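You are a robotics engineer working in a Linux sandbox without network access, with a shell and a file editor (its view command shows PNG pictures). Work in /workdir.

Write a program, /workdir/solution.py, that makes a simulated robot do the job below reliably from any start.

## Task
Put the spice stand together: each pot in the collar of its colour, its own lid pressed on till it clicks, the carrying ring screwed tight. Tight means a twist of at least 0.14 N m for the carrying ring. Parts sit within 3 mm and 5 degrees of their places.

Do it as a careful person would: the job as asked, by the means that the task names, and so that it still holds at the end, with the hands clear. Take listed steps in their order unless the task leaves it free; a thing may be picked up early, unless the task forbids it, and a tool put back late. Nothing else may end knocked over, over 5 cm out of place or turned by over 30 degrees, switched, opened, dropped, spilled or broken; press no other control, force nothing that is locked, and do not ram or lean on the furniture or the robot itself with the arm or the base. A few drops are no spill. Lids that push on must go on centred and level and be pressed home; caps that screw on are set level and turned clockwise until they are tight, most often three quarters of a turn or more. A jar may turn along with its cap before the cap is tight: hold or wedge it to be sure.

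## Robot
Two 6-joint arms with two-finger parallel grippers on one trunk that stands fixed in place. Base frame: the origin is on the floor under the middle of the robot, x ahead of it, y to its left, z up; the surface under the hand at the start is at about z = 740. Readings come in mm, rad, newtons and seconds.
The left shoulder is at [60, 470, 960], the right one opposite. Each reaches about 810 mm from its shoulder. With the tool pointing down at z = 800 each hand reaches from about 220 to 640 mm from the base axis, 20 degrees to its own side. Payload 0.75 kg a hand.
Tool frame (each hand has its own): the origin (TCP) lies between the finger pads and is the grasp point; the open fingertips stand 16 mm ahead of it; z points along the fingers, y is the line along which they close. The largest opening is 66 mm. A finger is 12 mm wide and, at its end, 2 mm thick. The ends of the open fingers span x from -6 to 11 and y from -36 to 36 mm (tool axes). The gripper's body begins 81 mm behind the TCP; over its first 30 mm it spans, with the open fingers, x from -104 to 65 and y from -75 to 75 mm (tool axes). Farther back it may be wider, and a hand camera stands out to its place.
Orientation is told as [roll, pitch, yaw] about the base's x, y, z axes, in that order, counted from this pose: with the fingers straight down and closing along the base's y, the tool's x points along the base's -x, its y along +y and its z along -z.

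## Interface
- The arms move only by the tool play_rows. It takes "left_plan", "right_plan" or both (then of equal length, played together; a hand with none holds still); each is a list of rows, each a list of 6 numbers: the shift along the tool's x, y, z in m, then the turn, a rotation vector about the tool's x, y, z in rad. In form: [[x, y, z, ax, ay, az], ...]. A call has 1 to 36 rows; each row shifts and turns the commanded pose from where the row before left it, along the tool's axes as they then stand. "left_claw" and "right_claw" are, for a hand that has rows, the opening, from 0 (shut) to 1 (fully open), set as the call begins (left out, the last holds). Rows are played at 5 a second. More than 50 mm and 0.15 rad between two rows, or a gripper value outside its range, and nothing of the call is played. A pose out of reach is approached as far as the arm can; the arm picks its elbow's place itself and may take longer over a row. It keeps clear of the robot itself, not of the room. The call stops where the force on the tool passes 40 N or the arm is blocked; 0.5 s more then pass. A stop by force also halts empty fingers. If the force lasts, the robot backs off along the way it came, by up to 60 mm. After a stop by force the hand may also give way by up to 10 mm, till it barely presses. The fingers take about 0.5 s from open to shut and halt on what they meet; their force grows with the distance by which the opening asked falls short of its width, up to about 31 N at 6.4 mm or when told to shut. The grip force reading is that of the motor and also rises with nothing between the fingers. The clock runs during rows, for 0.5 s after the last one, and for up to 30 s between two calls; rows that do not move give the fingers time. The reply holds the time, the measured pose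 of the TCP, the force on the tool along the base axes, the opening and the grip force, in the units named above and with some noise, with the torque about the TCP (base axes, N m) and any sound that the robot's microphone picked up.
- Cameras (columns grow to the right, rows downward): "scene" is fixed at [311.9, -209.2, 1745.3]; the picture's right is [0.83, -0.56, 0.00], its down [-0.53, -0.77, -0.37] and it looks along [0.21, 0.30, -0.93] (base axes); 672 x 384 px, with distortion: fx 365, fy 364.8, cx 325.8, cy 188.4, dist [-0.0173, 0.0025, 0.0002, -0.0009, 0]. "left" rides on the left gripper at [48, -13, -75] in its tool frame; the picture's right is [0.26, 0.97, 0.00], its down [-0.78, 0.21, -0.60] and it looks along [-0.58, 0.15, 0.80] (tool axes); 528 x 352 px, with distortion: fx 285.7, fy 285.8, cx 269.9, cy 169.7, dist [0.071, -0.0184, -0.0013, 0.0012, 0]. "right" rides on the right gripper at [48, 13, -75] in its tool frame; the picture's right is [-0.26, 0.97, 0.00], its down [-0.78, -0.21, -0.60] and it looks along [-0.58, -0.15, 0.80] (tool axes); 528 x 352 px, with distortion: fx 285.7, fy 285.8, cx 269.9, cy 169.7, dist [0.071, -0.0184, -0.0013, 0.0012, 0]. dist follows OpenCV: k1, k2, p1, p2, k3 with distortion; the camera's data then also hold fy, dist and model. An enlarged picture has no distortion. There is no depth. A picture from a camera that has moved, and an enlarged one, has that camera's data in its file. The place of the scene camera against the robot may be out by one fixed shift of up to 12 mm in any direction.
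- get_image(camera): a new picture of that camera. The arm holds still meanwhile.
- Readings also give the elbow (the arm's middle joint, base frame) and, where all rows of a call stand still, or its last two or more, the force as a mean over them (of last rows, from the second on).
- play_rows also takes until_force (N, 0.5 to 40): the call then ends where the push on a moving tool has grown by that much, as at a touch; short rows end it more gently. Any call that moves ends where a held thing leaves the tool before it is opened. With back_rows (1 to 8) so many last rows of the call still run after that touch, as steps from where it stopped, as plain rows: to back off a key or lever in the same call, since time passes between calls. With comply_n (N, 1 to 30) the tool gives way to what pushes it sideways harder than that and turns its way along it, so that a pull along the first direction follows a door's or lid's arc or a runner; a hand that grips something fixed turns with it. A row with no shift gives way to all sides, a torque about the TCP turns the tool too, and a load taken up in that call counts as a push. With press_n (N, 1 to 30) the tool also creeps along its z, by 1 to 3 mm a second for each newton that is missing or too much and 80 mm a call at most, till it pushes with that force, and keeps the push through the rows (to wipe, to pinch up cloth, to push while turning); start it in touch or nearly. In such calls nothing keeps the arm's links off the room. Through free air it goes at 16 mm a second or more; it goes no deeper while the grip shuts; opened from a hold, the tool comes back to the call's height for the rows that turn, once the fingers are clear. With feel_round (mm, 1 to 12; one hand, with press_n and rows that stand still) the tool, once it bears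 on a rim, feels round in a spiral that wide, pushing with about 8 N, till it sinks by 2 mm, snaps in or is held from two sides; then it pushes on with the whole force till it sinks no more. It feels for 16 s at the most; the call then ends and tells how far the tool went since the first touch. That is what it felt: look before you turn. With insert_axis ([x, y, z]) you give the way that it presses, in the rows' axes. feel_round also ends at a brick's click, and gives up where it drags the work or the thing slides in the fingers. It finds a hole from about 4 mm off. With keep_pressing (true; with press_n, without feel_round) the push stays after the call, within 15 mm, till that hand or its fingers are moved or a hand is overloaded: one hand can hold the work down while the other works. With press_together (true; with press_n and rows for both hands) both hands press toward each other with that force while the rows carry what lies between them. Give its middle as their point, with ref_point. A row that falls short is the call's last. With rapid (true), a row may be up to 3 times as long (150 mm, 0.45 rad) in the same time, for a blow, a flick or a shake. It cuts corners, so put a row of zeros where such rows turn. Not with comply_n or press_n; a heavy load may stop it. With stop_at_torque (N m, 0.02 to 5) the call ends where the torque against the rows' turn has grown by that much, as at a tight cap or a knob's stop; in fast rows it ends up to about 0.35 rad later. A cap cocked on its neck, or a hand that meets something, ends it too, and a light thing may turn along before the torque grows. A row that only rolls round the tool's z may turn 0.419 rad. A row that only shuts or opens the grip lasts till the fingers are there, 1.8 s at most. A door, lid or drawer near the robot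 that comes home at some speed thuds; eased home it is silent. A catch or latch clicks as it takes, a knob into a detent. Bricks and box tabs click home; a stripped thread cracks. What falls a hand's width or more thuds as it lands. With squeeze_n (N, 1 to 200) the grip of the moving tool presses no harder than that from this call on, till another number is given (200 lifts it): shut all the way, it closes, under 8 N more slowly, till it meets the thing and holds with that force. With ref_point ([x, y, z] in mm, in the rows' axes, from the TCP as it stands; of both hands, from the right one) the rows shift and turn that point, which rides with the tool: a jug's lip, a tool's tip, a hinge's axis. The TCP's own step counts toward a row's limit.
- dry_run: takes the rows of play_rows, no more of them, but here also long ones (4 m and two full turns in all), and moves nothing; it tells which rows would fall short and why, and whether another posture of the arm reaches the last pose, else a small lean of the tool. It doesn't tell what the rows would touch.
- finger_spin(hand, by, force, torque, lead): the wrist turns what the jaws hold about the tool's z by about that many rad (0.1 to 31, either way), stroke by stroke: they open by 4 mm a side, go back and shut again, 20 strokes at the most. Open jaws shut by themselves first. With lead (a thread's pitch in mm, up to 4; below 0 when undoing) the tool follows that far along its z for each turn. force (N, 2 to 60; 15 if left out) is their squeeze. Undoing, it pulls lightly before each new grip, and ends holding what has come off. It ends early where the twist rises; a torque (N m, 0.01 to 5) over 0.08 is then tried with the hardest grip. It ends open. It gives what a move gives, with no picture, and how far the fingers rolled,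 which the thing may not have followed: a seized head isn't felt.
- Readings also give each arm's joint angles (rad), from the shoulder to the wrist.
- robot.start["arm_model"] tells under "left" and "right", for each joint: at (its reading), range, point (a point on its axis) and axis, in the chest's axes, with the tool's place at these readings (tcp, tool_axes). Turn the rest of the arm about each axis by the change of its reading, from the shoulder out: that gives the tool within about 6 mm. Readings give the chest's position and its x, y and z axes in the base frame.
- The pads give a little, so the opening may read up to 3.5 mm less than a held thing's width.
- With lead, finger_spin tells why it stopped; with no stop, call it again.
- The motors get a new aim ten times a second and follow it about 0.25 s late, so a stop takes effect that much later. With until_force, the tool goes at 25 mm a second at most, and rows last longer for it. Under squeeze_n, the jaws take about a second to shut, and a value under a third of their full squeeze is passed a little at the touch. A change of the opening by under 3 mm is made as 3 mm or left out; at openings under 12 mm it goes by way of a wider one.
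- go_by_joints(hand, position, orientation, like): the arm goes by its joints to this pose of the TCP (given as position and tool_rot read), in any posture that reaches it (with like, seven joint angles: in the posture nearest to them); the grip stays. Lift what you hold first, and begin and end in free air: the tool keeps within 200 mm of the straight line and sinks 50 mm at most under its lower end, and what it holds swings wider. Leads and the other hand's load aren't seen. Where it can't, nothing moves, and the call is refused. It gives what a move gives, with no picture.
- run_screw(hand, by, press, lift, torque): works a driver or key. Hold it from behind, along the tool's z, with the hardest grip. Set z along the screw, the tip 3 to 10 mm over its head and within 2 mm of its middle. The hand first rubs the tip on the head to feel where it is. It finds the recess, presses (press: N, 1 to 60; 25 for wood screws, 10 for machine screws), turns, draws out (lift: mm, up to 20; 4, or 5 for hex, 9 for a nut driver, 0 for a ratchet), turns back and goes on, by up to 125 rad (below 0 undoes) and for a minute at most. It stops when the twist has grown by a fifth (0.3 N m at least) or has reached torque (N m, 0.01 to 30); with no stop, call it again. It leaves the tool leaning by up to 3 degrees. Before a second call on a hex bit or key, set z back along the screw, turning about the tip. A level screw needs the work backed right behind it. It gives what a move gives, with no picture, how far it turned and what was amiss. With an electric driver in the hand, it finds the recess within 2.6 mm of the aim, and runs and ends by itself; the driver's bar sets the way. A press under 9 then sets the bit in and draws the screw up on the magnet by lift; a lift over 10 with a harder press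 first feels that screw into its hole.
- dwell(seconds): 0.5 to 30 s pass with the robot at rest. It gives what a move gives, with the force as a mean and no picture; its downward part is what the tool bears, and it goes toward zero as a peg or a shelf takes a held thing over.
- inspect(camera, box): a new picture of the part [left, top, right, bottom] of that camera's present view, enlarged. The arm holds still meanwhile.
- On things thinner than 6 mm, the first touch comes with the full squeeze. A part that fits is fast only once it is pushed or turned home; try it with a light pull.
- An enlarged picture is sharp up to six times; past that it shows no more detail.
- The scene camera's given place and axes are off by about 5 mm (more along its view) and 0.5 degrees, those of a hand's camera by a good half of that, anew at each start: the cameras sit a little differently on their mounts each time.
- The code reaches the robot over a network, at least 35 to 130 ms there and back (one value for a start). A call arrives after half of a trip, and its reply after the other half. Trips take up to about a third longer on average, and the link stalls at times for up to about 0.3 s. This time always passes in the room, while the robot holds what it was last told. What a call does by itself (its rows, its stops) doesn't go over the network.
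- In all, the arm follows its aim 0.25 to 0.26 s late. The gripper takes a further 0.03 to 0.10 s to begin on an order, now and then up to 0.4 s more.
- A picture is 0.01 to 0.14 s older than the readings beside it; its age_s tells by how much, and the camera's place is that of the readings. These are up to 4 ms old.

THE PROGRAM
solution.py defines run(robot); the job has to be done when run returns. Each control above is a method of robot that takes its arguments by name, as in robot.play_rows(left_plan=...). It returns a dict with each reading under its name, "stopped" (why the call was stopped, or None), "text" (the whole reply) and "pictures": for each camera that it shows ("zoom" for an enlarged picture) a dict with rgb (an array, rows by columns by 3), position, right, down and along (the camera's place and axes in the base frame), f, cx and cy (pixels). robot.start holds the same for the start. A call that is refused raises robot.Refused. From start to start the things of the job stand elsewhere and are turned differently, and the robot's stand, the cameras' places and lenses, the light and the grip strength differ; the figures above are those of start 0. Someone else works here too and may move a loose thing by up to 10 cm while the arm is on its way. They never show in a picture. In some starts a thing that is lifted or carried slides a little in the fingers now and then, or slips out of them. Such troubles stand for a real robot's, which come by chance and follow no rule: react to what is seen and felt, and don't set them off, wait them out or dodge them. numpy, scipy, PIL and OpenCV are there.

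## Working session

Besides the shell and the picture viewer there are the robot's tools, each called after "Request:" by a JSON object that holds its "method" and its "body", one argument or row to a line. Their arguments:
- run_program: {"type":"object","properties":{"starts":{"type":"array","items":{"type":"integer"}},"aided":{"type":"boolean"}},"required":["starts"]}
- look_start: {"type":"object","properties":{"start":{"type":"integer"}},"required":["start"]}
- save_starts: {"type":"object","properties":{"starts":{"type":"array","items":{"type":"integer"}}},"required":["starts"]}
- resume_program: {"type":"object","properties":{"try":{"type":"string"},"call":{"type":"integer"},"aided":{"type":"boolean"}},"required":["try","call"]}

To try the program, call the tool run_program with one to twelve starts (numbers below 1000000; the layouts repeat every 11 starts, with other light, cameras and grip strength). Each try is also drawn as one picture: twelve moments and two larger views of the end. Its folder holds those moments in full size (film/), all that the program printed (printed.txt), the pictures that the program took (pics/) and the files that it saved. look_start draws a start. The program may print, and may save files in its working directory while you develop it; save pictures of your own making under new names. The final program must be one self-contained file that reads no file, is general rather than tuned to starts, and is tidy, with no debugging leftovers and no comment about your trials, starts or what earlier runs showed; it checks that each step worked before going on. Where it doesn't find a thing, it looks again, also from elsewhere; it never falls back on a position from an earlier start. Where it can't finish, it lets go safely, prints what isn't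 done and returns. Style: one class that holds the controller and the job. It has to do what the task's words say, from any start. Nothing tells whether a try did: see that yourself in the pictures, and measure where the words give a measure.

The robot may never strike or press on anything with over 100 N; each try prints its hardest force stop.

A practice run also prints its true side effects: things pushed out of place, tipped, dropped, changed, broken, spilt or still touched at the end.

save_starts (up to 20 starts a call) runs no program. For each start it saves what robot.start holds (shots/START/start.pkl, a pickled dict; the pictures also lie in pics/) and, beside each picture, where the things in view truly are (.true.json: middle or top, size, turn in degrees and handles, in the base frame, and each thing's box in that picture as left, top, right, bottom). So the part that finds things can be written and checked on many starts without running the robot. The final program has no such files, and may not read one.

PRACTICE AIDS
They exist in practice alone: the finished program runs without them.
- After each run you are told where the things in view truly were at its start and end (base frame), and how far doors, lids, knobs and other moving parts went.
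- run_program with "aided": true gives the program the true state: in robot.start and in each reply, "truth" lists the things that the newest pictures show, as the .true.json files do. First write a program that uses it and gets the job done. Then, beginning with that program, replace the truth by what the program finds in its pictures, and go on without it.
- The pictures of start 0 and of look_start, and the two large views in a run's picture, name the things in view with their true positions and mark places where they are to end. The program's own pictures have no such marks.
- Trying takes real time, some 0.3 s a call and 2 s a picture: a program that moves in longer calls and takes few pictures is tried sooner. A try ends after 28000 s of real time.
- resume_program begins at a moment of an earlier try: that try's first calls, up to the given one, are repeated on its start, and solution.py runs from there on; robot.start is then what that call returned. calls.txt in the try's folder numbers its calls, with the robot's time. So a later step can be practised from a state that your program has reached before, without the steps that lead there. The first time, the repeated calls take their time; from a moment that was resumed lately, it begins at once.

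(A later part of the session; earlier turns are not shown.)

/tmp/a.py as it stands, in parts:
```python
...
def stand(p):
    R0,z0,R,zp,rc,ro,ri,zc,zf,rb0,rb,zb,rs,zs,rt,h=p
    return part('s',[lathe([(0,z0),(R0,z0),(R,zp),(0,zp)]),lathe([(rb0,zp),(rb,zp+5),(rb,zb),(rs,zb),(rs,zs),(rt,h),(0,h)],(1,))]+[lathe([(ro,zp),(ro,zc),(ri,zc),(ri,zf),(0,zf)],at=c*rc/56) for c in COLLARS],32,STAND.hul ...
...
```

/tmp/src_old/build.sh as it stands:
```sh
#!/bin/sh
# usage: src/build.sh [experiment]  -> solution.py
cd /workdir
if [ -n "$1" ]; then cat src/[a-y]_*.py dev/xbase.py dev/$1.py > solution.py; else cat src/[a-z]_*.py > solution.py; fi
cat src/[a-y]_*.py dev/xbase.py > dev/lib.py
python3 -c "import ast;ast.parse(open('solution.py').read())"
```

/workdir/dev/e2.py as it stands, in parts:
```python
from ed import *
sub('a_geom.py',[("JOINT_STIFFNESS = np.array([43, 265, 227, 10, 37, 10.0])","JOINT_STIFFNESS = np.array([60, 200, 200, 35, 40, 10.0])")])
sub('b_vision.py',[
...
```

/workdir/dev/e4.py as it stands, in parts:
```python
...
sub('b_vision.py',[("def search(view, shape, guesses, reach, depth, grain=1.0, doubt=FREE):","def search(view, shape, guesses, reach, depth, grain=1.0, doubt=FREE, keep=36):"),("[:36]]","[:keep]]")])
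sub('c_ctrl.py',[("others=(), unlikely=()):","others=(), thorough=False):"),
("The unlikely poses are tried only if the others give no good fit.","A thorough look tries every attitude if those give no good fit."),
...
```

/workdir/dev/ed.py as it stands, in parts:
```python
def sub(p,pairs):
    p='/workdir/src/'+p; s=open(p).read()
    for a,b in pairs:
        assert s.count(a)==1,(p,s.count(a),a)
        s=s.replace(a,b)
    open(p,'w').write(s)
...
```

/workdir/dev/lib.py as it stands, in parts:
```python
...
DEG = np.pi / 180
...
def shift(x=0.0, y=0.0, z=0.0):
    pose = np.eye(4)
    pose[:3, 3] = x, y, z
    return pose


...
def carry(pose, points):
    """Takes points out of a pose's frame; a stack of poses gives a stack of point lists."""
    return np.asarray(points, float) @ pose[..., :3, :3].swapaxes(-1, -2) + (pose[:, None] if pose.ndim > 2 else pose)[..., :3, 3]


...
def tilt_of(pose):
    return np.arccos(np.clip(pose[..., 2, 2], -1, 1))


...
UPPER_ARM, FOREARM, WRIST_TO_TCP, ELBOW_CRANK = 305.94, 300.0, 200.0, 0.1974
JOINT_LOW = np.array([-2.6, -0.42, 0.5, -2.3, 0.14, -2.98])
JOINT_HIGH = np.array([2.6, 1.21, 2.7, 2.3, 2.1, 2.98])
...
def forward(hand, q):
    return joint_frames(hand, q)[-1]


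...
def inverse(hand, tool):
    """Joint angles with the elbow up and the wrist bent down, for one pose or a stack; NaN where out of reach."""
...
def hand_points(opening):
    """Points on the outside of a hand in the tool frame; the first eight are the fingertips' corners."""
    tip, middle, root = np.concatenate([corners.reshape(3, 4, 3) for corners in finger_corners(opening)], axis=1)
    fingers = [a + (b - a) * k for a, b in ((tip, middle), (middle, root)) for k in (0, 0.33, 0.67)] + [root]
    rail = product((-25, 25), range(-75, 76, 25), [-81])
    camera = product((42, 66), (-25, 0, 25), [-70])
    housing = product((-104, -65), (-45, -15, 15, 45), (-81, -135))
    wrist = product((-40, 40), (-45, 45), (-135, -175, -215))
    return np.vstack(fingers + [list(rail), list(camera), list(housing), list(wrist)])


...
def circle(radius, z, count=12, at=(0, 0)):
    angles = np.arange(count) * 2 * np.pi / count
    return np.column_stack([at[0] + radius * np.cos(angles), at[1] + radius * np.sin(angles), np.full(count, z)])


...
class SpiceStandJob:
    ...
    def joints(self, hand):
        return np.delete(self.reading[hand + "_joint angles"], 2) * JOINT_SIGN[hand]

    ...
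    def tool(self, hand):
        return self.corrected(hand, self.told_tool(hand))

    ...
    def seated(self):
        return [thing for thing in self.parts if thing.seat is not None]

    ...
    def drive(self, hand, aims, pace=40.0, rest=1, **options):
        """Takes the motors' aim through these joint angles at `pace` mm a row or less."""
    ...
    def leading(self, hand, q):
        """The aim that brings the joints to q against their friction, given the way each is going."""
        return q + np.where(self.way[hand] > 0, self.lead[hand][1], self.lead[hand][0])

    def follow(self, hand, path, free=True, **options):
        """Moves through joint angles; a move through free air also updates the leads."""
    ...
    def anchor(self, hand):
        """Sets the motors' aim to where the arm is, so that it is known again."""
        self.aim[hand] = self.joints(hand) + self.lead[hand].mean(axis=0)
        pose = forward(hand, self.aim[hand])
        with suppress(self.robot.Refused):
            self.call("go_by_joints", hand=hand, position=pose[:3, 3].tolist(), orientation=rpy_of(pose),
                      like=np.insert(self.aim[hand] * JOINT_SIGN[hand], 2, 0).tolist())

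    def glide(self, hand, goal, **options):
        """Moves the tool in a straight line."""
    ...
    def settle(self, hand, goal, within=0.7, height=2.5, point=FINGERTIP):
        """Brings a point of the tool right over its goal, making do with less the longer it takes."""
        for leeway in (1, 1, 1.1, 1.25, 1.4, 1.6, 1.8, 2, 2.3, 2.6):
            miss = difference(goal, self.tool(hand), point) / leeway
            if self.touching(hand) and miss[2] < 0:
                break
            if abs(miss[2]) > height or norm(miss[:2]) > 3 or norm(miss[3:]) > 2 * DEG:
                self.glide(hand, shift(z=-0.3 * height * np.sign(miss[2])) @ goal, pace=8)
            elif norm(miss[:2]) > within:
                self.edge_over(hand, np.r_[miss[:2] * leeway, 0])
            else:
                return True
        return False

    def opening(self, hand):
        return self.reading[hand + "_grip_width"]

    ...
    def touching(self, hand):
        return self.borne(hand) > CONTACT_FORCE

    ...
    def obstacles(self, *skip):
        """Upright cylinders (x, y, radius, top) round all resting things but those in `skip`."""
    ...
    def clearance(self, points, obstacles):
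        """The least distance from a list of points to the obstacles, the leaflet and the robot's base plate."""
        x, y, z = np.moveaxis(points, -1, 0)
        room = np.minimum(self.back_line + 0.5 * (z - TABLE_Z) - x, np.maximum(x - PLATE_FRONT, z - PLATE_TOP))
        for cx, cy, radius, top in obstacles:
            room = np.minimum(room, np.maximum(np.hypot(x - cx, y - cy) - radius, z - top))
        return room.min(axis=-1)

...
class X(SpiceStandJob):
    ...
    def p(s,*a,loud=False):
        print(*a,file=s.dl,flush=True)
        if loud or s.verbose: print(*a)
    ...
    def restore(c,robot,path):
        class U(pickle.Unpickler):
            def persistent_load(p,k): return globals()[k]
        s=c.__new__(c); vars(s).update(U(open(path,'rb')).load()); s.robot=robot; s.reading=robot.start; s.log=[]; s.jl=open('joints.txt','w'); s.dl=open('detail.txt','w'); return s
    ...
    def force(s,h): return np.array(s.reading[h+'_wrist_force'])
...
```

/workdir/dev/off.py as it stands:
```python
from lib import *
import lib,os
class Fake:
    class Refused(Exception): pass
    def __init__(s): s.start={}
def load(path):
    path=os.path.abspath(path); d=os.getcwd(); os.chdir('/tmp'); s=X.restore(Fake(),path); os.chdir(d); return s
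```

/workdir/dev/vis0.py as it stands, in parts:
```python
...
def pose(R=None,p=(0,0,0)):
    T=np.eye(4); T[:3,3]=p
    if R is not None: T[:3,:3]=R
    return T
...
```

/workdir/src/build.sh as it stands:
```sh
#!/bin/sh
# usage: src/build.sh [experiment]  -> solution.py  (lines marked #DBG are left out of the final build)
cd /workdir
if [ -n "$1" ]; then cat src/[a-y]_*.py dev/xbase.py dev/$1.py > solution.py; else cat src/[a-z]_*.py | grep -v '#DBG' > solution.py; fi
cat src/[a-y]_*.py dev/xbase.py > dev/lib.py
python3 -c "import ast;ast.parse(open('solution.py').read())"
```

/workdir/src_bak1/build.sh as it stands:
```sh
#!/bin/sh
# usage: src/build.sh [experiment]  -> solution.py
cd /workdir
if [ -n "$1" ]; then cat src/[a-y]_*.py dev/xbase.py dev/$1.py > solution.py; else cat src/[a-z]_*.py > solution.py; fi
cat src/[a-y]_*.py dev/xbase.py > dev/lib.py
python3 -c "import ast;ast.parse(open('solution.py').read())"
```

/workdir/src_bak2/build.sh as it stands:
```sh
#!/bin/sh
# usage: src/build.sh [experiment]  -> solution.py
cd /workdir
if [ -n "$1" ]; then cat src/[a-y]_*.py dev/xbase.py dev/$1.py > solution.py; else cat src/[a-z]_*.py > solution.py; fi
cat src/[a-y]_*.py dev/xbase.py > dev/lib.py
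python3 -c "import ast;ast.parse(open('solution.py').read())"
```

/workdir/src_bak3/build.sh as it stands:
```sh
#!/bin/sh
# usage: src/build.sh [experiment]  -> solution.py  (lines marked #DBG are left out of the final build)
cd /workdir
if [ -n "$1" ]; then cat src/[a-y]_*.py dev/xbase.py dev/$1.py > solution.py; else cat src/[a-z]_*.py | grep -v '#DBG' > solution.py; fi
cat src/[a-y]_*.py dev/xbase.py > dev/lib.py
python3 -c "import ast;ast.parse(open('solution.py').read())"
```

```bash
cd /workdir && cat dev/x12.py; ls runs/046_start202/*.pkl | tr '\n' ' '; grep -h "^ADV\|^gripped" runs/046_start202/detail.txt | cut -c1-110; python3 - <<'E'
import re,glob,numpy as np
for f in sorted(glob.glob('/workdir/runs/03[6-9]_*/joints.txt')+glob.glob('/workdir/runs/04[0-6]_*/joints.txt')):
    best=None
    for l in open(f):
        m=re.match(r'(\d+) ([\d.]+) (\w) (\S*) aim \[(.*?)\] q \[(.*?)\] p \[(.*?)\] F \[(.*?)\]',l)
        if m:
            q=np.array(m.group(6).split(),float)
            if best is None or q[2]<best[0]: best=(q[2],l)
    if best and best[0]<0.56: print(f.split('/')[-2],best[1][:220])
E
```

```text
CASES=['037_start1/state204','037_start5/state609','037_start10/state598','037_start14/state476']
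def run(robot):
    ss=[X.restore(robot,'/workdir/runs/%s.pkl'%c) for c in CASES]
    k=int(np.argmin([sum(norm(s.aim[h]-s.joints(h)) for h in HANDS) for s in ss])); print(CASES[k])
    s=X.restore(robot,'/workdir/runs/%s.pkl'%CASES[k]); s.work=s.finish
    try: s.run()
    finally: s.save()
runs/046_start202/log.pkl runs/046_start202/state113.pkl runs/046_start202/state130.pkl runs/046_start202/state146.pkl runs/046_start202/state177.pkl runs/046_start202/state208.pkl runs/046_start202/state241.pkl runs/046_start202/state25.pkl runs/046_start202/state276.pkl runs/046_start202/state307.pkl runs/046_start202/state343.pkl runs/046_start202/state378.pkl runs/046_start202/state406.pkl runs/046_start202/state429.pkl runs/046_start202/state454.pkl runs/046_start202/state556.pkl runs/046_start202/state80.pkl runs/046_start202/state98.pkl gripped red lid left KNOB at 0 cost 3.4 tilt 30 w 13.7 miss [1.  0.9 0.2] [ 0.  -0.1  0.1] F [-1.8  0.2  4.9] 
ADV red lid ok  #60 127
gripped stand left STUD at 0 cost 55.1 tilt 30 w 5.2 miss [ 0.7 -0.7 -0.2] [-0.4 -0.1 -0.1] F [ 2.6 -3.2  3.3]
gripped stand left STUD at 0 cost 54.1 tilt 20 w 5.2 miss [ 0.  -0.8 -1. ] [ 0.1  0.  -0.5] F [-11.6   8.6   1
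gripped stand left STUD at 0 cost 53.4 tilt 10 w 5.2 miss [-0.1  0.2  1.5] [-0.   0.1  0.4] F [-9.3  8.1  0.6]
gripped stand left STUD at 0 cost 53.1 tilt 5 w 5.2 miss [ 1.2 -0.1  0.6] [-0.4 -0.2  0.4] F [-0.6 -0.2 -4.1] 
gripped white pot left POT at 0 cost 1.8 tilt 0 w 47.0 miss [-1.2  0.1 -1.5] [-0.2 -0.1 -0.2] F [ 7.2 -2.7  0.
ADV white pot ok seated #146 273
gripped blue pot right POT at 0 cost 4.0 tilt 25 w 46.6 miss [ 1.  -0.5 -1.4] [-0.  -0.2 -0.1] F [2.6 3.  6.3]
ADV blue pot ok seated #177 313
gripped green pot left POT at 0 cost 5.0 tilt 30 w 47.2 miss [ 0.7  0.9 -0.6] [-0.1 -0.1  0.2] F [-2.7  1.   3
ADV green pot ok seated #208 360
gripped red pot left POT at 0 cost 2.0 tilt 5 w 47.0 miss [1.5 1.  0.7] [-0.  -0.2  0.5] F [-3.9  2.9  2.6] ca
ADV red pot ok seated #241 408
gripped green lid right KNOB at 0 cost 5.4 tilt 40 w 13.7 miss [-0.8  0.9 -0.3] [-0.   0.1 -0.1] F [ 1.3 -0.4 
ADV green lid ok seated #276 450
gripped red lid left KNOB at 0 cost 0.9 tilt 5 w 13.7 miss [-1.7  1.   0.1] [ 0.2  0.2 -0.1] F [-3.2  3.   3.6
ADV red lid ok seated #307 498
gripped white lid right KNOB at 0 cost 6.6 tilt 40 w 13.9 miss [-0.2  0.1  0.8] [-0.2 -0.1  0.1] F [-0.2  1.8 
ADV white lid ok seated #343 548
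gripped blue lid left KNOB at 0 cost 0.8 tilt 5 w 13.7 miss [ 0.3 -0.1  0.9] [-0.2  0.  -0.4] F [-0.5 -0.1  5.
ADV blue lid ok seated #378 587
gripped ring right STEM at 95 cost 29.2 tilt 8 w 8.0 miss [ 0.4  0.5 -1.1] [-0.3  0.1 -0.1] F [-0.4  0.   5.3]
ADV ring ok  #406 631
gripped ring left STEM at 95 cost 21.8 tilt 46 w 8.0 miss [-0.5 -0.9  0.5] [0.  0.3 0.3] F [-3.7  3.5  2.9] ca
ADV ring ok  #429 680
gripped ring left LOOP at 0 cost 1.3 tilt 0 w 38.0 miss [-0.3  1.3 -0.7] [ 0.1 -0.1  0.6] F [-3.6  5.9  0.8] c
ADV ring ok seated #454 875
036_start10 559 845.5 l glide<let_go<unload<assemble<finish<work aim [-0.62   0.964  0.326 -0.019  1.861  2.071] q [-0.621  0.962  0.358 -0.019  1.845  2.068] p [519.8 135.2 957.4] F [-8.8  5.8 -1.6] M [ -4. -16.   8.] w 62.0

036_start12 730 903.9 l glide<let_go<unload<assemble<finish<work aim [-0.71   0.933  0.32  -0.017  1.89   1.584] q [-0.712  0.944  0.33  -0.019  1.89   1.581] p [487.4 100.7 975.7] F [-7.6  6.6 -2.4] M [-14. -11.  -2.] w 61.9

036_start13 732 970.5 l wait<step_done<assemble<finish<work aim [-0.655  0.851  0.398 -0.031  1.872  1.81 ] q [-0.658  0.85   0.433 -0.028  1.855  1.812] p [496.  127.3 998.6] F [-12.1   8.7  -3.6] M [-17. -16.   6.] w 61.7

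036_start2 452 618.7 l wait<step_done<assemble<finish<work aim [-0.558  0.879  0.536  0.063  1.691  1.738] q [-0.56   0.894  0.536  0.061  1.691  1.737] p [555.1 174.2 944. ] F [-13.9   8.2  -3.6] M [-14. -19.   0.] w 36.0

036_start3 415 567.2 l press<press_on<advance<advance<assemble< aim [-0.61   1.201  0.41   0.034  1.679  2.04 ] q [-0.611  1.189  0.361  0.035  1.707  2.04 ] p [540.8 141.3 821.9] F [-8.9  7.4  8.9] M [-13. -27.   0.] w 13.9

037_start1 349 717.2 l glide<let_go<unload<assemble<finish<work aim [-0.807  0.904  0.53   0.075  1.713  1.714] q [-0.808  0.916  0.534  0.075  1.716  1.709] p [466.6  70.  931.8] F [-9.1  9.1 -1.8] M [ -3. -13.  -1.] w 36.0

037_start10 597 1000.5 l glide<let_go<unload<assemble<finish<work aim [-0.647  0.924  0.375  0.004  1.838 -1.65 ] q [-0.642  0.927  0.394  0.002  1.829 -1.646] p [513.7 129.8 965.9] F [-11.5   8.   -3.3] M [-10. -16.  -3.] w 62.0

037_start12 643 919.6 l wait<step_done<assemble<finish<work aim [-0.668  0.964  0.289 -0.016  1.871  1.896] q [-0.672  0.979  0.288 -0.014  1.876  1.895] p [508.3 115.3 967.8] F [-5.7  4.9  0. ] M [-11. -14.   2.] w 61.8

037_start14 957 1460.0 l wait<step_done<assemble<finish<work aim [-0.656  0.856  0.426 -0.086  1.891  1.936] q [-0.658  0.862  0.442 -0.086  1.881  1.936] p [485.5 117.5 987.1] F [-11.9   8.8  -4. ] M [ -7. -20.   3.] w 62.4

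037_start2 560 833.4 l glide<let_go<unload<assemble<finish<work aim [-0.651  0.77   0.505 -0.027  1.826 -1.218] q [-0.649  0.777  0.517 -0.026  1.826 -1.213] p [ 495.7  134.3 1013.7] F [-12.   10.5  -5.8] M [-14. -19.  -1.] w 62.0

037_start5 609 948.4 l wait<step_done<assemble<finish<work aim [-0.748  0.796  0.473  0.053  1.795  1.293] q [-0.75   0.81   0.473  0.054  1.794  1.293] p [ 474.4  104.  1010.7] F [-10.8   9.2  -5.8] M [-10. -13.   0.] w 61.9

040_start10 599 1002.1 l wait<step_done<assemble<finish aim [-0.647  0.924  0.375  0.004  1.838 -1.65 ] q [-0.642  0.929  0.393  0.002  1.831 -1.646] p [513.3 129.8 966. ] F [-9.8  7.7 -2.6] M [-12. -14.  -4.] w 62.0

041_start5 610 949.1 l wait<step_done<assemble<finish aim [-0.748  0.796  0.473  0.053  1.795  1.293] q [-0.75   0.81   0.473  0.054  1.794  1.293] p [ 474.3  104.  1010.7] F [-11.    9.4  -4.2] M [ -7. -13.   3.] w 61.9

044_start130 634 946.9 l wait<step_done<assemble<finish<work aim [-0.673  0.86   0.395  0.     1.843 -1.812] q [-0.67   0.869  0.407 -0.     1.84  -1.808] p [497.  124.7 994.5] F [-11.    8.8  -3.9] M [ -7. -13.   1.] w 62.6

044_start131 570 1047.5 l wait<take_turn<visit<visit<audit<audit<f aim [-0.615  0.931  0.528 -0.013  1.698  2.633] q [-0.62   0.934  0.543 -0.012  1.695  2.634] p [524.7 136.4 919.1] F [ 6.  -3.9  2.7] M [ 9. 13.  2.] w 65.7

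044_start132 618 942.4 l wait<step_done<assemble<finish<work aim [-0.61   0.928  0.355  0.01   1.853  1.918] q [-0.613  0.923  0.391  0.01   1.834  1.916] p [529.5 146.5 970.4] F [-10.6   7.8  -2.6] M [-12. -17.  -1.] w 61.6

044_start135 669 1052.2 l glide<let_go<unload<assemble<finish<work aim [-0.682  0.881  0.354 -0.07   1.92  -1.905] q [-0.681  0.873  0.401 -0.073  1.899 -1.902] p [482.1 110.1 993.6] F [-10.2   8.6  -3.5] M [-15.  -9.  -3.] w 61.5

044_start136 266 408.3 l wait<step_done<assemble<finish<work aim [-0.471  0.99   0.523  0.027  1.593  2.394] q [-0.473  0.967  0.546  0.028  1.58   2.395] p [584.8 204.6 898.4] F [-13.6   6.1  -1.9] M [  0. -19.   4.] w 65.9

044_start138 693 971.6 l wait<step_done<assemble<finish<work aim [-0.68   0.821  0.532 -0.022  1.696 -1.205] q [-0.677  0.843  0.52  -0.023  1.709 -1.206] p [501.3 118.1 976.6] F [-12.6  10.3  -4.7] M [ -3. -17.   0.] w 62.3

044_start139 279 443.3 r travel<enter<advance<advance<assemble<fi aim [0.91  1.044 0.534 0.14  1.201 2.75 ] q [0.906 1.059 0.545 0.145 1.199 2.747] p [447.8  60.4 854.9] F [-12.1 -13.8  -2.5] M [15. -1. -1.] w 47.5
```

```bash
cd /workdir && sed -n '/^31[0-9] \|^32[0-9] \|^33[0-9] /p' runs/046_start202/joints.txt | cut -c1-230; cat > dev/x13.py <<'E'

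def run(robot):
    s=X.restore(robot,'/workdir/runs/046_start202/state307.pkl'); h='right'; s.held={}
    s.anchor(h); q0=s.joints(h); print('q0',q0.round(2).tolist())
    z0=s.tool(h)[2,3]
    for e in (0.9,0.8,0.7,0.62,0.55,0.5,0.45):
        q=q0.copy(); d=e-q[2]; q[2]=e; q[1]-=d/2; q[4]-=d/2
        ok=s.follow(h,[q],pace=15,rest=2); T=s.tool(h); out=['e=%.2f'%e,ok,s.force(h).round().tolist()]
        for step,pace in (((0,0,-25),15),((0,0,25),15),((0,0,-8),8),((-2,-3,0),8),((2,3,0),8),((0,0,8),8)):
            T=shift(*step)@T; ok=s.glide(h,T,pace=pace); out+=[(ok,round(s.joints(h)[2],2),round(norm(s.force(h))))]
        print(*out)
E
src/build.sh x13
```

```text
311 460.5 l wait<grip<grip<take<advance<advance<asse aim [-0.88   0.299  1.922 -0.03   0.741 -0.014] q [-0.881  0.307  1.929 -0.037  0.74  -0.016] p [318.8 141.1 845.5] F [-2.8  3.2  0.5] M [10.  7. -2.] w 35.9
312 462.1 l travel<grip<grip<take<advance<advance<as aim [-0.886  0.59   1.498 -0.008  1.132  0.122] q [-0.885  0.595  1.511 -0.01   1.122  0.117] p [347.1 110.1 822.4] F [-6.   7.   0.7] M [-15. -11.   6.] w 35.9
314 463.9 l glide<settle<grip<grip<take<advance<adva aim [-0.89   0.649  1.465 -0.009  1.104  0.113] q [-0.888  0.656  1.475 -0.01   1.105  0.115] p [350.  103.  802.5] F [-3.9  5.8  2.3] M [10. 14.  2.] w 35.9
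315 465.7 l glide<settle<grip<grip<take<advance<adva aim [-0.89   0.695  1.496 -0.009  1.029  0.111] q [-0.89   0.707  1.485 -0.01   1.037  0.112] p [350.1 101.7 775.2] F [ 1.  -1.4  2.9] M [10. 16.  3.] w 35.9
316 467.1 l glide<settle<grip<grip<take<advance<adva aim [-0.889  0.642  1.504 -0.009  1.024  0.11 ] q [-0.89   0.695  1.499 -0.009  1.026  0.11 ] p [349.5 102.5 777.3] F [ 5.7 -6.8 -3.8] M [ 3. 11.  5.] w 35.9
317 468.7 l glide<settle<grip<grip<take<advance<adva aim [-0.889  0.693  1.504 -0.01   1.03   0.11 ] q [-0.89   0.702  1.501 -0.01   1.028  0.112] p [347.9 104.2 774. ] F [-0.1  0.1  1.7] M [-1.  0.  0.] w 35.9
318 470.5 l wait<grip<grip<take<advance<advance<asse aim [-0.889  0.693  1.504 -0.01   1.03   0.11 ] q [-0.89   0.702  1.499 -0.01   1.031  0.112] p [347.7 104.9 773.7] F [-3.2  3.   3.6] M [-16. -10.   0.] w 13.7
319 472.7 l glide<lift<advance<advance<assemble<fini aim [-0.889  0.527  1.46  -0.012  1.182  0.112] q [-0.888  0.581  1.464 -0.012  1.178  0.113] p [349.5 103.5 841.2] F [ 3.2 -2.7 -3.9] M [-10. -10.  -2.] w 13.7
321 477.8 l travel<enter<advance<advance<assemble<fi aim [-0.553  0.873  0.737 -0.121  1.494 -1.858] q [-0.555  0.885  0.749 -0.12   1.491 -1.857] p [531.8 143.2 885.9] F [-9.5  5.3 -0.9] M [ 2. -9.  1.] w 13.7
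324 480.1 l glide<enter<advance<advance<assemble<fin aim [-0.555  0.91   0.823 -0.112  1.38  -1.842] q [-0.555  0.915  0.836 -0.119  1.37  -1.847] p [532.7 143.4 841.7] F [ 1.1 -0.5  2.6] M [ 6. 15. -3.] w 13.7
327 481.7 l glide<settle<enter<advance<advance<assem aim [-0.555  0.916  0.839 -0.112  1.354 -1.837] q [-0.555  0.929  0.841 -0.119  1.354 -1.838] p [532.6 143.3 832.7] F [ 3.  -0.8  1.4] M [ 3. 14.  1.] w 13.7
328 482.7 l edge_over<settle<enter<advance<advance<a aim [-0.556  0.923  0.825 -0.112  1.361 -1.839] q [-0.555  0.93   0.845 -0.119  1.353 -1.838] p [532.1 144.1 830.7] F [-11.6   6.8  -0.7] M [-12. -13.   3.] w 13.7
329 483.6 l edge_over<settle<enter<advance<advance<a aim [-0.557  0.936  0.8   -0.111  1.372 -1.842] q [-0.555  0.942  0.822 -0.119  1.363 -1.838] p [533.7 142.9 830.4] F [-11.5   7.3   0.1] M [ -8. -15.   7.] w 13.7
330 486.3 l glide<enter<advance<advance<assemble<fin aim [-0.556  0.878  0.853 -0.111  1.329 -1.844] q [-0.555  0.934  0.852 -0.115  1.333 -1.841] p [533.6 143.6 826.5] F [14.  -8.8 -2.8] M [ 2. 17. -3.] w 13.7
331 487.5 l press<press_on<advance<advance<assemble< aim [-0.557  0.89   0.855 -0.109  1.33  -1.846] q [-0.557  0.932  0.862 -0.115  1.323 -1.841] p [532.9 143.  824.5] F [ 2.6 -2.5 -3.3] M [-15.  -9.   0.] w 13.7
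332 488.7 l press<press_on<advance<advance<assemble< aim [-0.558  0.902  0.855 -0.106  1.333 -1.847] q [-0.559  0.932  0.857 -0.112  1.33  -1.85 ] p [532.7 142.9 825.5] F [ 1.  -1.3 -0.5] M [-3.  8. -1.] w 13.7
333 489.9 l press<press_on<advance<advance<assemble< aim [-0.558  0.915  0.854 -0.104  1.336 -1.848] q [-0.56   0.932  0.859 -0.11   1.333 -1.85 ] p [531.4 143.  825.1] F [-8.6  3.9 -0.3] M [-11. -19.   0.] w 13.7
334 491.1 l press<press_on<advance<advance<assemble< aim [-0.558  0.933  0.844 -0.101  1.344 -1.849] q [-0.56   0.935  0.853 -0.108  1.333 -1.85 ] p [532.  142.7 824.5] F [-4.   1.9  4. ] M [-6.  7.  1.] w 13.7
335 492.3 l press<press_on<advance<advance<assemble< aim [-0.558  0.949  0.839 -0.098  1.35  -1.849] q [-0.562  0.944  0.838 -0.103  1.346 -1.852] p [532.2 142.6 824.1] F [-9.   5.6  7.6] M [-24. -15.   0.] w 13.7
336 493.5 l press<press_on<advance<advance<assemble< aim [-0.558  0.964  0.834 -0.096  1.355 -1.85 ] q [-0.562  0.948  0.838 -0.103  1.344 -1.852] p [532.4 142.4 823. ] F [-4.6  2.3 12.2] M [-14.   4.  -3.] w 13.7
337 494.3 l anchor<press_on<advance<advance<assemble aim [-0.563  0.914  0.827 -0.099  1.349 -1.853] q [-0.562  0.949  0.831 -0.103  1.349 -1.852] p [532.4 142.4 823.2] F [-4.3  2.8 -1.8] M [-16.  -8.   1.] w 13.7
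338 495.7 l wait<let_go<advance<advance<assemble<fin aim [-0.563  0.914  0.827 -0.099  1.349 -1.853] q [-0.562  0.949  0.831 -0.103  1.351 -1.852] p [532.6 142.2 823.5] F [-3.   2.7 -2.1] M [-11. -13.   2.] w 35.7
339 497.1 l glide<let_go<advance<advance<assemble<fi aim [-0.558  0.866  0.778 -0.095  1.421 -1.857] q [-0.56   0.923  0.787 -0.098  1.419 -1.852] p [533.7 143.3 851.5] F [ 1.4  0.  -3.9] M [-13. -12.   0.] w 35.7
```

Request:
{"method": "resume_program", "body": {
  "try": "045_start202",
  "call": 339,
  "aided": true
}}

```text
start 202: the program ran to its end; ended at 607 s after 50 calls; force stops 1, the hardest at 48 N; side effects: sp lid white is still touched; picture: runs/048_start202/film.png
truly, at the start (base frame, mm): round spice stand middle [560.0, 25.0, 766.0], turned -90.0 degrees; red spice pot middle [588.0, 205.0, 769.0], turned 55.0 degrees; green spice pot middle [690.0, 214.0, 769.0], turned -137.0 degrees; blue spice pot middle [530.0, -207.0, 769.0], turned 93.0 degrees; white spice pot middle [600.0, 297.0, 769.0], turned 139.0 degrees; red pot lid middle [430.0, 181.0, 764.0], turned 148.0 degrees; green pot lid middle [487.0, -288.0, 764.0], turned -24.0 degrees; blue pot lid middle [437.0, 281.0, 764.0], turned 49.0 degrees; white pot lid middle [439.0, -178.0, 764.0], turned 57.0 degrees; carrying ring middle [615.0, -292.0, 759.0], turned 155.0 degrees; grey felt board middle [560.0, 25.0, 750.0], turned -90.0 degrees
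truly, at the end (base frame, mm): round spice stand middle [494.0, 107.0, 766.0], turned -91.0 degrees; red spice pot middle [535.0, 145.0, 777.0], turned 101.0 degrees; green spice pot middle [533.0, 66.0, 777.0], turned -124.0 degrees; blue spice pot middle [453.0, 68.0, 777.0], turned -163.0 degrees; white spice pot middle [455.0, 146.0, 777.0], turned 112.0 degrees; red pot lid middle [535.0, 145.0, 805.0], turned 57.0 degrees; green pot lid middle [533.0, 66.0, 805.0], turned -117.0 degrees; blue pot lid middle [437.0, 281.0, 764.0], turned 49.0 degrees; white pot lid middle [459.0, 155.0, 884.0], turned 160.0 degrees; carrying ring middle [614.0, -291.0, 759.0], turned 155.0 degrees; grey felt board middle [560.0, 25.0, 750.0], turned -90.0 degrees; leaflet middle [835.0, 25.0, 873.0], turned -90.0 degrees
q0 [1.04, 1.12, 0.42, -0.15, 0.82, -2.75]
   !! 309 play_rows 524.3 ['stopped in row 4 (right hand): the force on the tool passed its limit at 48 N (the readings are from after the']
e=0.90 False [-2.0, -4.0, 2.0] (True, np.float64(0.68), 10) (True, np.float64(0.68), 10) (True, np.float64(0.67), 12) (True, np.float64(0.73), 18) (True, np.float64(0.66), 14) (True, np.float64(0.67), 17)
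e=0.80 True [9.0, 16.0, -3.0] (True, np.float64(0.83), 3) (True, np.float64(0.79), 8) (True, np.float64(0.81), 17) (True, np.float64(0.86), 18) (True, np.float64(0.84), 14) (True, np.float64(0.82), 14)
e=0.70 True [-7.0, -14.0, -2.0] (True, np.float64(0.72), 3) (True, np.float64(0.69), 4) (True, np.float64(0.7), 10) (True, np.float64(0.74), 19) (True, np.float64(0.71), 16) (True, np.float64(0.7), 13)
e=0.62 True [-8.0, -14.0, -1.0] (True, np.float64(0.65), 3) (True, np.float64(0.6), 5) (True, np.float64(0.65), 3) (True, np.float64(0.67), 19) (True, np.float64(0.64), 16) (True, np.float64(0.6), 3)
e=0.55 True [-8.0, -14.0, -1.0] (True, np.float64(0.63), 2) (True, np.float64(0.56), 5) (True, np.float64(0.6), 5) (True, np.float64(0.66), 18) (True, np.float64(0.6), 16) (True, np.float64(0.57), 17)
e=0.50 True [-8.0, -14.0, -2.0] (True, np.float64(0.57), 7) (True, np.float64(0.49), 4) (True, np.float64(0.54), 20) (True, np.float64(0.61), 19) (True, np.float64(0.54), 10) (True, np.float64(0.54), 4)
e=0.45 True [-7.0, -13.0, -1.0] (True, np.float64(0.49), 8) (True, np.float64(0.41), 6) (True, np.float64(0.47), 10) (True, np.float64(0.53), 21) (True, np.float64(0.47), 16) (True, np.float64(0.45), 15)
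```

```bash
cd /workdir && head -4 runs/048_start202/joints.txt | cut -c1-220; cat > dev/x13.py <<'E'

def run(robot):
    s=X.restore(robot,'/workdir/runs/046_start202/state307.pkl'); h='right'; s.held={}
    s.p=lambda *a,**k:None
    s.anchor(h); q0=s.joints(h); q0[1]-=0.12; q0[4]+=0.12
    def at(e):
        q=q0.copy(); d=e-q[2]; q[2]=e; q[1]-=d/2; q[4]-=d/2; return q
    def go(e,rate):
        a=s.aim[h]; b=s.leading(h,at(e)); n=int(abs(b[2]-a[2])/rate)+1
        ok=s.drive(h,list(np.linspace(a,b,n+1)[1:]),pace=45,rest=2)
        return ok
    s.drive(h,list(np.linspace(s.aim[h],at(0.6),10)[1:]))
    for e in (0.35,0.42,0.5,0.58,0.66,0.75):
        out=[]
        for rate in (0.03,0.06,0.1,0.19):
            for k in range(2):
                if go(e,0.03): break
            a=go(e+0.38,rate); ta=s.joints(h)[2]
            for k in range(2):
                if go(e+0.38,0.03): break
            b=go(e,rate); out.append('%.2f: in %s out %s'%(rate,'ok' if a else 'STOP','ok' if b else 'STOP'))
        print('e=%.2f'%e,out,s.tool(h)[:3,3].round())
E
src/build.sh x13
```

```text
308 523.1 r anchor aim [ 1.041  1.091  0.438 -0.146  0.798 -2.751] q [ 1.04   1.122  0.417 -0.148  0.817 -2.751] p [455.5 148.4 894. ] F [-4.3 -7.2 -0.5] M [-3. -1.  0.] w 13.9
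309 524.3 r  aim [ 1.037  0.823  0.905 -0.148  0.567 -2.748] q [ 1.04   1.096  0.665 -0.148  0.689 -2.751] p [441.1 130.8 823.6] F [-2.1 -4.1  1.5] M [18. -1. -1.] w 13.9
310 525.7 r glide aim [ 1.037  1.114  0.681 -0.159  0.636 -2.733] q [ 1.04   1.096  0.682 -0.159  0.635 -2.738] p [443.7 134.9 823.2] F [-1.4 -1.6  9.6] M [-5. -1.  1.] w 13.9
311 527.6 r glide aim [ 1.037  1.039  0.661 -0.143  0.692 -2.752] q [ 1.037  1.084  0.681 -0.136  0.689 -2.754] p [440.6 128.7 825.3] F [ 3.9  7.9 -4.9] M [2. 4. 4.] w 13.9
```

Request:
{"method": "resume_program", "body": {
  "try": "045_start202",
  "call": 339,
  "aided": true
}}

```text
start 202: the program ran to its end; ended at 699 s after 98 calls; force stops 0; side effects: sp lid white is still touched; picture: runs/049_start202/film.png
truly, at the start (base frame, mm): round spice stand middle [560.0, 25.0, 766.0], turned -90.0 degrees; red spice pot middle [588.0, 205.0, 769.0], turned 55.0 degrees; green spice pot middle [690.0, 214.0, 769.0], turned -137.0 degrees; blue spice pot middle [530.0, -207.0, 769.0], turned 93.0 degrees; white spice pot middle [600.0, 297.0, 769.0], turned 139.0 degrees; red pot lid middle [430.0, 181.0, 764.0], turned 148.0 degrees; green pot lid middle [487.0, -288.0, 764.0], turned -24.0 degrees; blue pot lid middle [437.0, 281.0, 764.0], turned 49.0 degrees; white pot lid middle [439.0, -178.0, 764.0], turned 57.0 degrees; carrying ring middle [615.0, -292.0, 759.0], turned 155.0 degrees; grey felt board middle [560.0, 25.0, 750.0], turned -90.0 degrees
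truly, at the end (base frame, mm): round spice stand middle [494.0, 107.0, 766.0], turned -91.0 degrees; red spice pot middle [535.0, 145.0, 777.0], turned 101.0 degrees; green spice pot middle [533.0, 66.0, 777.0], turned -124.0 degrees; blue spice pot middle [453.0, 68.0, 777.0], turned -163.0 degrees; red pot lid middle [535.0, 145.0, 805.0], turned 57.0 degrees; green pot lid middle [533.0, 66.0, 805.0], turned -117.0 degrees; blue pot lid middle [437.0, 281.0, 764.0], turned 49.0 degrees; white pot lid middle [447.0, 127.0, 964.0], turned 161.0 degrees; carrying ring middle [614.0, -291.0, 759.0], turned 155.0 degrees; grey felt board middle [560.0, 25.0, 750.0], turned -90.0 degrees; leaflet middle [835.0, 25.0, 873.0], turned -90.0 degrees
e=0.35 ['0.03: in ok out ok', '0.06: in ok out ok', '0.10: in ok out ok', '0.19: in ok out ok'] [454. 132. 989.]
e=0.42 ['0.03: in ok out ok', '0.06: in ok out ok', '0.10: in ok out ok', '0.19: in ok out ok'] [451. 131. 987.]
e=0.50 ['0.03: in ok out ok', '0.06: in ok out ok', '0.10: in ok out ok', '0.19: in ok out ok'] [450. 129. 991.]
e=0.58 ['0.03: in ok out ok', '0.06: in ok out ok', '0.10: in ok out ok', '0.19: in ok out ok'] [446. 126. 991.]
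e=0.66 ['0.03: in ok out ok', '0.06: in ok out ok', '0.10: in ok out ok', '0.19: in ok out ok'] [443. 121. 989.]
e=0.75 ['0.03: in ok out ok', '0.06: in ok out ok', '0.10: in ok out ok', '0.19: in ok out ok'] [439. 116. 987.]
```

```bash
cd /workdir && cp final_v1.py solution.py && cat > dev/t19.py <<'E'
import sys,json; sys.path.insert(0,'/workdir/dev')
from lib import *
np.set_printoptions(precision=2,suppress=True)
M=np.eye(4); M[:3,:3]=np.array([[-0.26,0.97,0],[-0.78,-0.21,-0.6],[-0.58,-0.15,0.8]]).T; u,_,v=np.linalg.svd(M[:3,:3]); M[:3,:3]=u@v; M[:3,3]=48,13,-75
for i in (363,369,372,375,401,422):
    j=json.load(open('/workdir/runs/045_start202/pics/%d_zoom.json'%i)); C=shift(*j['position']); C[:3,:3]=np.array([j['right'],j['down'],j['along']]).T
    T=C@inv(M); print(i,j['f'],T[:3,3],inverse('right',T),'tilt %.0f'%(180-tilt_of(T)/DEG))
E
python3 dev/t19.py; grep -n "enter" runs/046_start202/joints.txt | awk '$3=="r"' | sed -n '/^[0-9]*:3[5-7][0-9] /p' | cut -c1-210; python3 -c "
import pickle,glob
f=glob.glob('/workdir/shots/*/start.pkl')[0]
for j in pickle.load(open(f,'rb'))['arm_model']['right']['joints']: print(j['range'])" 2>&1 | tail -8
```

```text
363 731.8 [ 407.27 -144.31  811.77] [ 0.97  0.78  1.32 -0.54  1.34 -0.89] tilt 34
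369 294.2 [ 421.12 -168.    829.84] [ 0.92  0.72  1.37 -0.57  1.35 -0.93] tilt 35
372 294.2 [444.15 142.57 889.72] [ 1.04  1.04  0.61 -0.18  0.75 -2.73] tilt 43
375 294.2 [445.77 148.26 860.39] [ 1.05  1.14  0.51 -0.17  0.78 -2.74] tilt 42
401 294.2 [452.55 155.82 958.99] [ 1.04  1.07  0.38 -0.15  0.85 -2.76] tilt 49
422 294.2 [451.64 155.98 945.89] [ 1.04  1.07  0.4  -0.13  0.84 -2.79] tilt 48
245:356 525.1 r travel<enter<advance<advance<assemble<fi aim [ 1.051  1.003  0.636 -0.194  0.738 -2.71 ] q [ 1.047  1.004  0.67  -0.199  0.73  -2.698] p [445.1 132.6 884.4] F [ -6.5 -12.7  -0.2] M [-19.   5.  -
246:359 527.9 r glide<enter<advance<advance<assemble<fin aim [ 1.048  1.072  0.657 -0.215  0.656 -2.674] q [ 1.049  1.087  0.656 -0.211  0.672 -2.681] p [444.8 136.2 838.3] F [-6.1 -9.8  1.4] M [-14.  16.  -3.]
247:362 529.5 r glide<settle<enter<advance<advance<assem aim [ 1.044  1.084  0.667 -0.222  0.637 -2.664] q [ 1.047  1.098  0.67  -0.222  0.646 -2.665] p [445.4 135.4 828.9] F [-5.3 -8.4  1.8] M [-17.  16.  -3.]
248:363 530.5 r edge_over<settle<enter<advance<advance<a aim [ 1.043  1.097  0.642 -0.217  0.649 -2.671] q [ 1.047  1.114  0.642 -0.22   0.653 -2.665] p [447.6 137.3 828.1] F [ -8.7 -12.5   1. ] M [ 12. -13.   
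249:364 531.5 r edge_over<settle<enter<advance<advance<a aim [ 1.043  1.089  0.659 -0.22   0.641 -2.667] q [ 1.047  1.117  0.646 -0.22   0.653 -2.665] p [447.  136.2 824.6] F [2.4 6.4 0.9] M [-18.   7.  -2.] w 
250:365 533.2 r glide<settle<enter<advance<advance<assem aim [ 1.043  1.047  0.665 -0.221  0.634 -2.677] q [ 1.047  1.114  0.66  -0.225  0.635 -2.67 ] p [447.  136.5 823.3] F [ 8.9 17.  -3.4] M [-8. 12.  1.] w 
251:366 534.2 r glide<settle<enter<advance<advance<assem aim [ 1.043  1.038  0.67  -0.213  0.644 -2.665] q [ 1.045  1.101  0.67  -0.215  0.641 -2.667] p [445.5 135.5 826.4] F [ 2.9  8.  -4.2] M [13. -8.  6.] w 
252:367 535.2 r edge_over<settle<enter<advance<advance<a aim [ 1.041  1.05   0.646 -0.208  0.655 -2.671] q [ 1.044  1.098  0.663 -0.211  0.648 -2.669] p [447.  135.8 830.8] F [-0.9 -2.6 -2.9] M [11. -9. -1.] w 
253:368 538.2 r glide<enter<advance<advance<assemble<fin aim [ 1.047  1.094  0.671 -0.225  0.624 -2.658] q [ 1.047  1.105  0.677 -0.232  0.625 -2.653] p [446.3 136.3 823.7] F [-0.9  0.5  1.9] M [-11.  15.  -5.]
Traceback (most recent call last):
  File "<string>", line 4, in <module>
    for j in pickle.load(open(f,'rb'))['arm_model']['right']['joints']: print(j['range'])
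             ~~~~~~~~~~~~~~~~~~~~~~~~~~~~~~~~~~~~~~~~~~~~~~~^^^^^^^^^^
KeyError: 'joints'
```

```bash
cd /workdir && sed -n '/^75[2-9] \|^76[0-2] /p' runs/044_start136/joints.txt | cut -c1-240; grep -n "#7[45][0-9]\|#76[0-5]\|NO GRIP" runs/044_start136/detail.txt | cut -c1-170; ls runs/044_start136/*.pkl | tr '\n' ' '; cat dev/t7.py | head -30; ls shots | tr '\n' ' '
```

```text
753 1059.5 l wait<grip<grip<take<advance<advance<asse aim [-1.018  0.526  1.561 -0.023  0.87  -0.013] q [-1.018  0.543  1.548 -0.045  0.887 -0.   ] p [313.2  39.8 839.3] F [-1.4  3.3  1.3] M [13. 11.  1.] w 25.9
754 1062.7 l travel<grip<grip<take<advance<advance<as aim [-0.661  0.861  1.422 -1.075  1.082  2.011] q [-0.677  0.873  1.417 -1.082  1.087  2.009] p [351.5  28.  781.9] F [-8.   3.5  6. ] M [ 21. -60.  29.] w 25.9
756 1064.6 l glide<settle<grip<grip<take<advance<adva aim [-0.708  0.882  1.387 -1.085  1.059  1.953] q [-0.709  0.885  1.372 -1.091  1.07   1.96 ] p [349.9   9.3 785.9] F [-4.1  6.1 10.3] M [ 34. -73.  -1.] w 25.9
757 1065.8 l glide<settle<grip<grip<take<advance<adva aim [-0.711  0.887  1.4   -1.087  1.067  1.952] q [-0.712  0.887  1.374 -1.1    1.07   1.969] p [347.7   7.4 786.3] F [ 2.  -0.3 11.2] M [  51. -114.   17.] w 25.9
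758 1067.6 l wait<grip<grip<take<advance<advance<asse aim [-0.711  0.887  1.4   -1.087  1.067  1.952] q [-0.714  0.887  1.375 -1.103  1.07   1.976] p [346.7   6.9 786.3] F [ 4.6 -1.6 14.4] M [  68. -135.    1.] w 0.0
759 1068.5 l anchor<let_go<grip<grip<take<advance<adv aim [-0.707  0.857  1.389 -1.094  1.061  1.973] q [-0.71   0.883  1.379 -1.089  1.063  1.979] p [348.5   9.5 784.6] F [ 5.8 -4.2  2.9] M [ 23. -56.   3.] w 0.0
760 1070.0 l wait<let_go<grip<grip<take<advance<advan aim [-0.707  0.857  1.389 -1.094  1.061  1.973] q [-0.707  0.883  1.382 -1.093  1.063  1.99 ] p [349.9  11.  784.1] F [ 5.6 -4.8  2.4] M [ 20. -39.  -5.] w 25.9
761 1071.2 l glide<let_go<grip<grip<take<advance<adva aim [-0.657  0.785  1.424 -1.057  1.092  1.98 ] q [-0.661  0.831  1.422 -1.054  1.086  1.981] p [362.1  32.9 798.1] F [ 6.3 -6.5 -5.1] M [ -3. -13.  15.] w 25.9
762 1072.4 l glide<let_go<grip<grip<take<advance<adva aim [-0.61   0.765  1.432 -1.038  1.137  2.006] q [-0.613  0.813  1.435 -1.035  1.134  2.002] p [373.7  53.4 806.2] F [ 5.2 -4.9 -4.8] M [ 3. -9. 21.] w 25.9
401:   t169 #742 r _held<check_hold ring 0.70 e61 [-0.  -0.1 -1.3] tilt 97.3
402:   t170 #748 r <locate ring 0.68 e132 [ 1.   0.2 -0.2] tilt 95.4
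405:   t171 #752 l <locate ring 0.65 e125 [-0.1 -1.6 -0.8] tilt 96.0
406:   t172 #755 l <grip ring 0.70 e122 [-0.6  1.3  0.6] tilt 95.5
407:NO GRIP ring 762
408:ADV ring FAILED  #749 1072
410:   t173 #765 s <locate stand 0.79 e1649 [ 0.1 -0.  -0. ] tilt 0.1
runs/044_start136/chart087.pkl runs/044_start136/chart280.pkl runs/044_start136/chart317.pkl runs/044_start136/chart419.pkl runs/044_start136/chart486.pkl runs/044_start136/chart524.pkl runs/044_start136/chart573.pkl runs/044_start136/chart681.pkl runs/044_start136/chart726.pkl runs/044_start136/chart777.pkl runs/044_start136/chart791.pkl runs/044_start136/chart798.pkl runs/044_start136/chart803.pkl runs/044_start136/chart810.pkl runs/044_start136/chart815.pkl runs/044_start136/chart821.pkl runs/044_start136/chart827.pkl runs/044_start136/log.pkl runs/044_start136/state106.pkl runs/044_start136/state124.pkl runs/044_start136/state144.pkl runs/044_start136/state161.pkl runs/044_start136/state191.pkl runs/044_start136/state219.pkl runs/044_start136/state249.pkl runs/044_start136/state25.pkl runs/044_start136/state266.pkl runs/044_start136/state303.pkl runs/044_start136/state349.pkl runs/044_start136/state379.pkl runs/044_start136/state405.pkl runs/044_start136/state457.pkl runs/044_start136/state472.pkl runs/044_start136/state510.pkl runs/044_start136/state559.pkl runs/044_start136/state611.pkl runs/044_start136/state649.pkl runs/044_start136/state667.pkl runs/044_start136/state712.pkl runs/044_start136/state73.pkl runs/044_start136/state749.pkl runs/044_start136/state763.pkl runs/044_start136/state850.pkl runs/044_start136/state942.pkl from off import *
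names={v:k for k,v in vars(lib).items() if k.endswith('_GRIP')}
def show(s,th):
    t0=time.time(); g=s.best_grasp(th)
    if g is None: print('  none'); return
    T=th.pose@g.local; print('  ',g.hand,names[g.grip],'cost %.1f tilt %.0f roll %.0f'%(g.cost,180-tilt_of(T)/DEG,np.arcsin(T[2,1])/DEG),'%.1fs'%(time.time()-t0),end=' -> ')
    s.held[g.hand]=SimpleNamespace(thing=th,pose=inv(g.local),grip=g.grip); p=s.best_placing(g.hand); del s.held[g.hand]
    if p: T=p.pose@g.local; print(p.is_seat,p.pose[:3,3],'tilt %.0f tool %.0f'%(tilt_of(p.pose)/DEG,180-tilt_of(T)/DEG),'cost %.1f'%p.cost)
    else: print(None)
if __name__=='__main__':
    s=load('../runs/036_start14/state602.pkl'); th=s.parts[-1]; show(s,th)
0 1 10 11 12 13 130 131 132 133 134 135 136 137 138 139 14 140 141 142 143 144 145 146 147 148 149 15 16 17 18 19 2 3 4 5 6 7 8 9 
```

```bash
cd /workdir/dev && cat off.py | head -30; cat > t20.py <<'E'
from off import *
s=load('../runs/044_start136/state749.pkl'); h='left'
q=np.array([-0.714,0.887,1.375,-1.103,1.07,1.976])
T=s.base[h].pose@forward(h,q+s.offsets[h].angles); print(T.round(2)); print('stand',s.stand.pose[:3,3])
ob=s.obstacles(s.parts[-1]); print(ob.round())
P=hand_points(26); W=carry(T,P)
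r=np.array([s.clearance(w[None],ob) for w in W])
for k in np.argsort(r)[:6]: print(P[k],W[k].round(),round(r[k],1))
for t in s.seated():
    if t.kind=='lid': print(t.colour,'knob top in tool frame',carry(inv(T),carry(t.pose,[0,0,29])).round(),'rim pts',min((carry(inv(T),carry(t.pose,circle(24.5,8)))).round().tolist(),key=lambda p:abs(p[1])+abs(p[0])))
E
python3 t20.py
```

```text
from lib import *
import lib,os
class Fake:
    class Refused(Exception): pass
    def __init__(s): s.start={}
def load(path):
    path=os.path.abspath(path); d=os.getcwd(); os.chdir('/tmp'); s=X.restore(Fake(),path); os.chdir(d); return s
[[  0.3   0.9  -0.4 346.6]
 [  0.6  -0.5  -0.7   6.7]
 [ -0.8  -0.1  -0.6 785.2]
 [  0.    0.    0.    1. ]]
stand [490.3 102.9 750. ]
[[490. 103.  91. 758.]
 [490. 103.  15. 772.]
 [455. 147.  28. 770.]
 [534. 138.  28. 770.]
 [525.  59.  28. 770.]
 [447.  68.  28. 770.]
 [490. 103.   4. 782.]
 [455. 147.  24. 796.]
 [446.  68.  24. 796.]
 [525.  59.  24. 796.]
 [534. 138.  24. 796.]
 [446.  68.  25. 800.]
 [446.  68.   8. 819.]
 [534. 138.  25. 800.]
 [534. 138.   8. 819.]
 [455. 147.  25. 800.]
 [455. 147.   8. 819.]
 [526.  60.  25. 800.]
 [526.  60.   8. 819.]]
[ 66.  25. -70.] [417.  76. 776.] 5.9
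[ 42.  25. -70.] [410.  63. 795.] 12.0
[ 25.  75. -81.] [453.  35. 812.] 12.1
[ 25.  50. -81.] [432.  48. 814.] 13.6
[ 25.  25. -81.] [410.  60. 815.] 15.1
[ 31.  43. -58.] [417.  40. 795.] 16.3
blue knob top in tool frame [  37.   52. -104.] rim pts [44.0, 34.0, -78.0]
red knob top in tool frame [ 101.   91. -187.] rim pts [112.0, 70.0, -165.0]
white knob top in tool frame [  83.   19. -159.] rim pts [91.0, 2.0, -133.0]
green knob top in tool frame [  54.  124. -133.] rim pts [62.0, 106.0, -107.0]
```

```bash
cd /workdir && cp dev/lib.py dev/lib_old.py && cd dev && cat ed.py && python3 - <<'E'
from ed import *
sub('a_geom.py',[("JOINT_LOW = np.array([-2.6, -0.42, 0.5, -2.3, 0.14, -2.98])","JOINT_LOW = np.array([-2.6, -0.42, 0.6, -2.3, 0.14, -2.98])"),
("""    rail = product((-25, 25), range(-75, 76, 25), [-81])
    camera = product((42, 66), (-25, 0, 25), [-70])
""","""    rail = product((-28, 28), range(-75, 76, 25), (-81, -111))
    camera = product((42, 66), (-25, 0, 25), (-70, -100))
""")])
sub('c_ctrl.py',[("""            if self.touching(hand) and miss[2] < 0:
                break
""","""            if self.stopped() or self.touching(hand) and miss[2] < 0:
                break
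"""),
("""    def opening(self, hand):
""","""    def stopped(self):
        return bool(self.reading["stopped"])

    def opening(self, hand):
""")])
E
grep -n "settle(" ../src/*.py
```

```text
def sub(p,pairs):
    p='/workdir/src/'+p; s=open(p).read()
    for a,b in pairs:
        assert s.count(a)==1,(p,s.count(a),a)
        s=s.replace(a,b)
    open(p,'w').write(s)
def between(p,a,b,new):
    p='/workdir/src/'+p; s=open(p).read(); i=s.index(a); j=s.index(b,i+1) if b else len(s)
    open(p,'w').write(s[:i]+new+s[j:])
../src/c_ctrl.py:360:    def settle(self, hand, goal, within=0.7, height=2.5, point=FINGERTIP):
../src/d_plan.py:255:        self.settle(hand, tool @ shift(z=-28), 2.5, 5)
../src/d_plan.py:256:        self.settle(hand, tool, 1.2, 1.5)
../src/d_plan.py:309:        self.settle(hand, shift(z=7) @ goal, 3, 3)
../src/e_seat.py:29:            self.settle(hand, above(rim + 4, aside), 0.6, 2.5, foot)
../src/e_seat.py:106:        self.settle(hand, self.stand.pose @ grasps[choice], 1.2, 2)
../src/f_job.py:164:        self.settle(hand, start, 3, 1.5)
```

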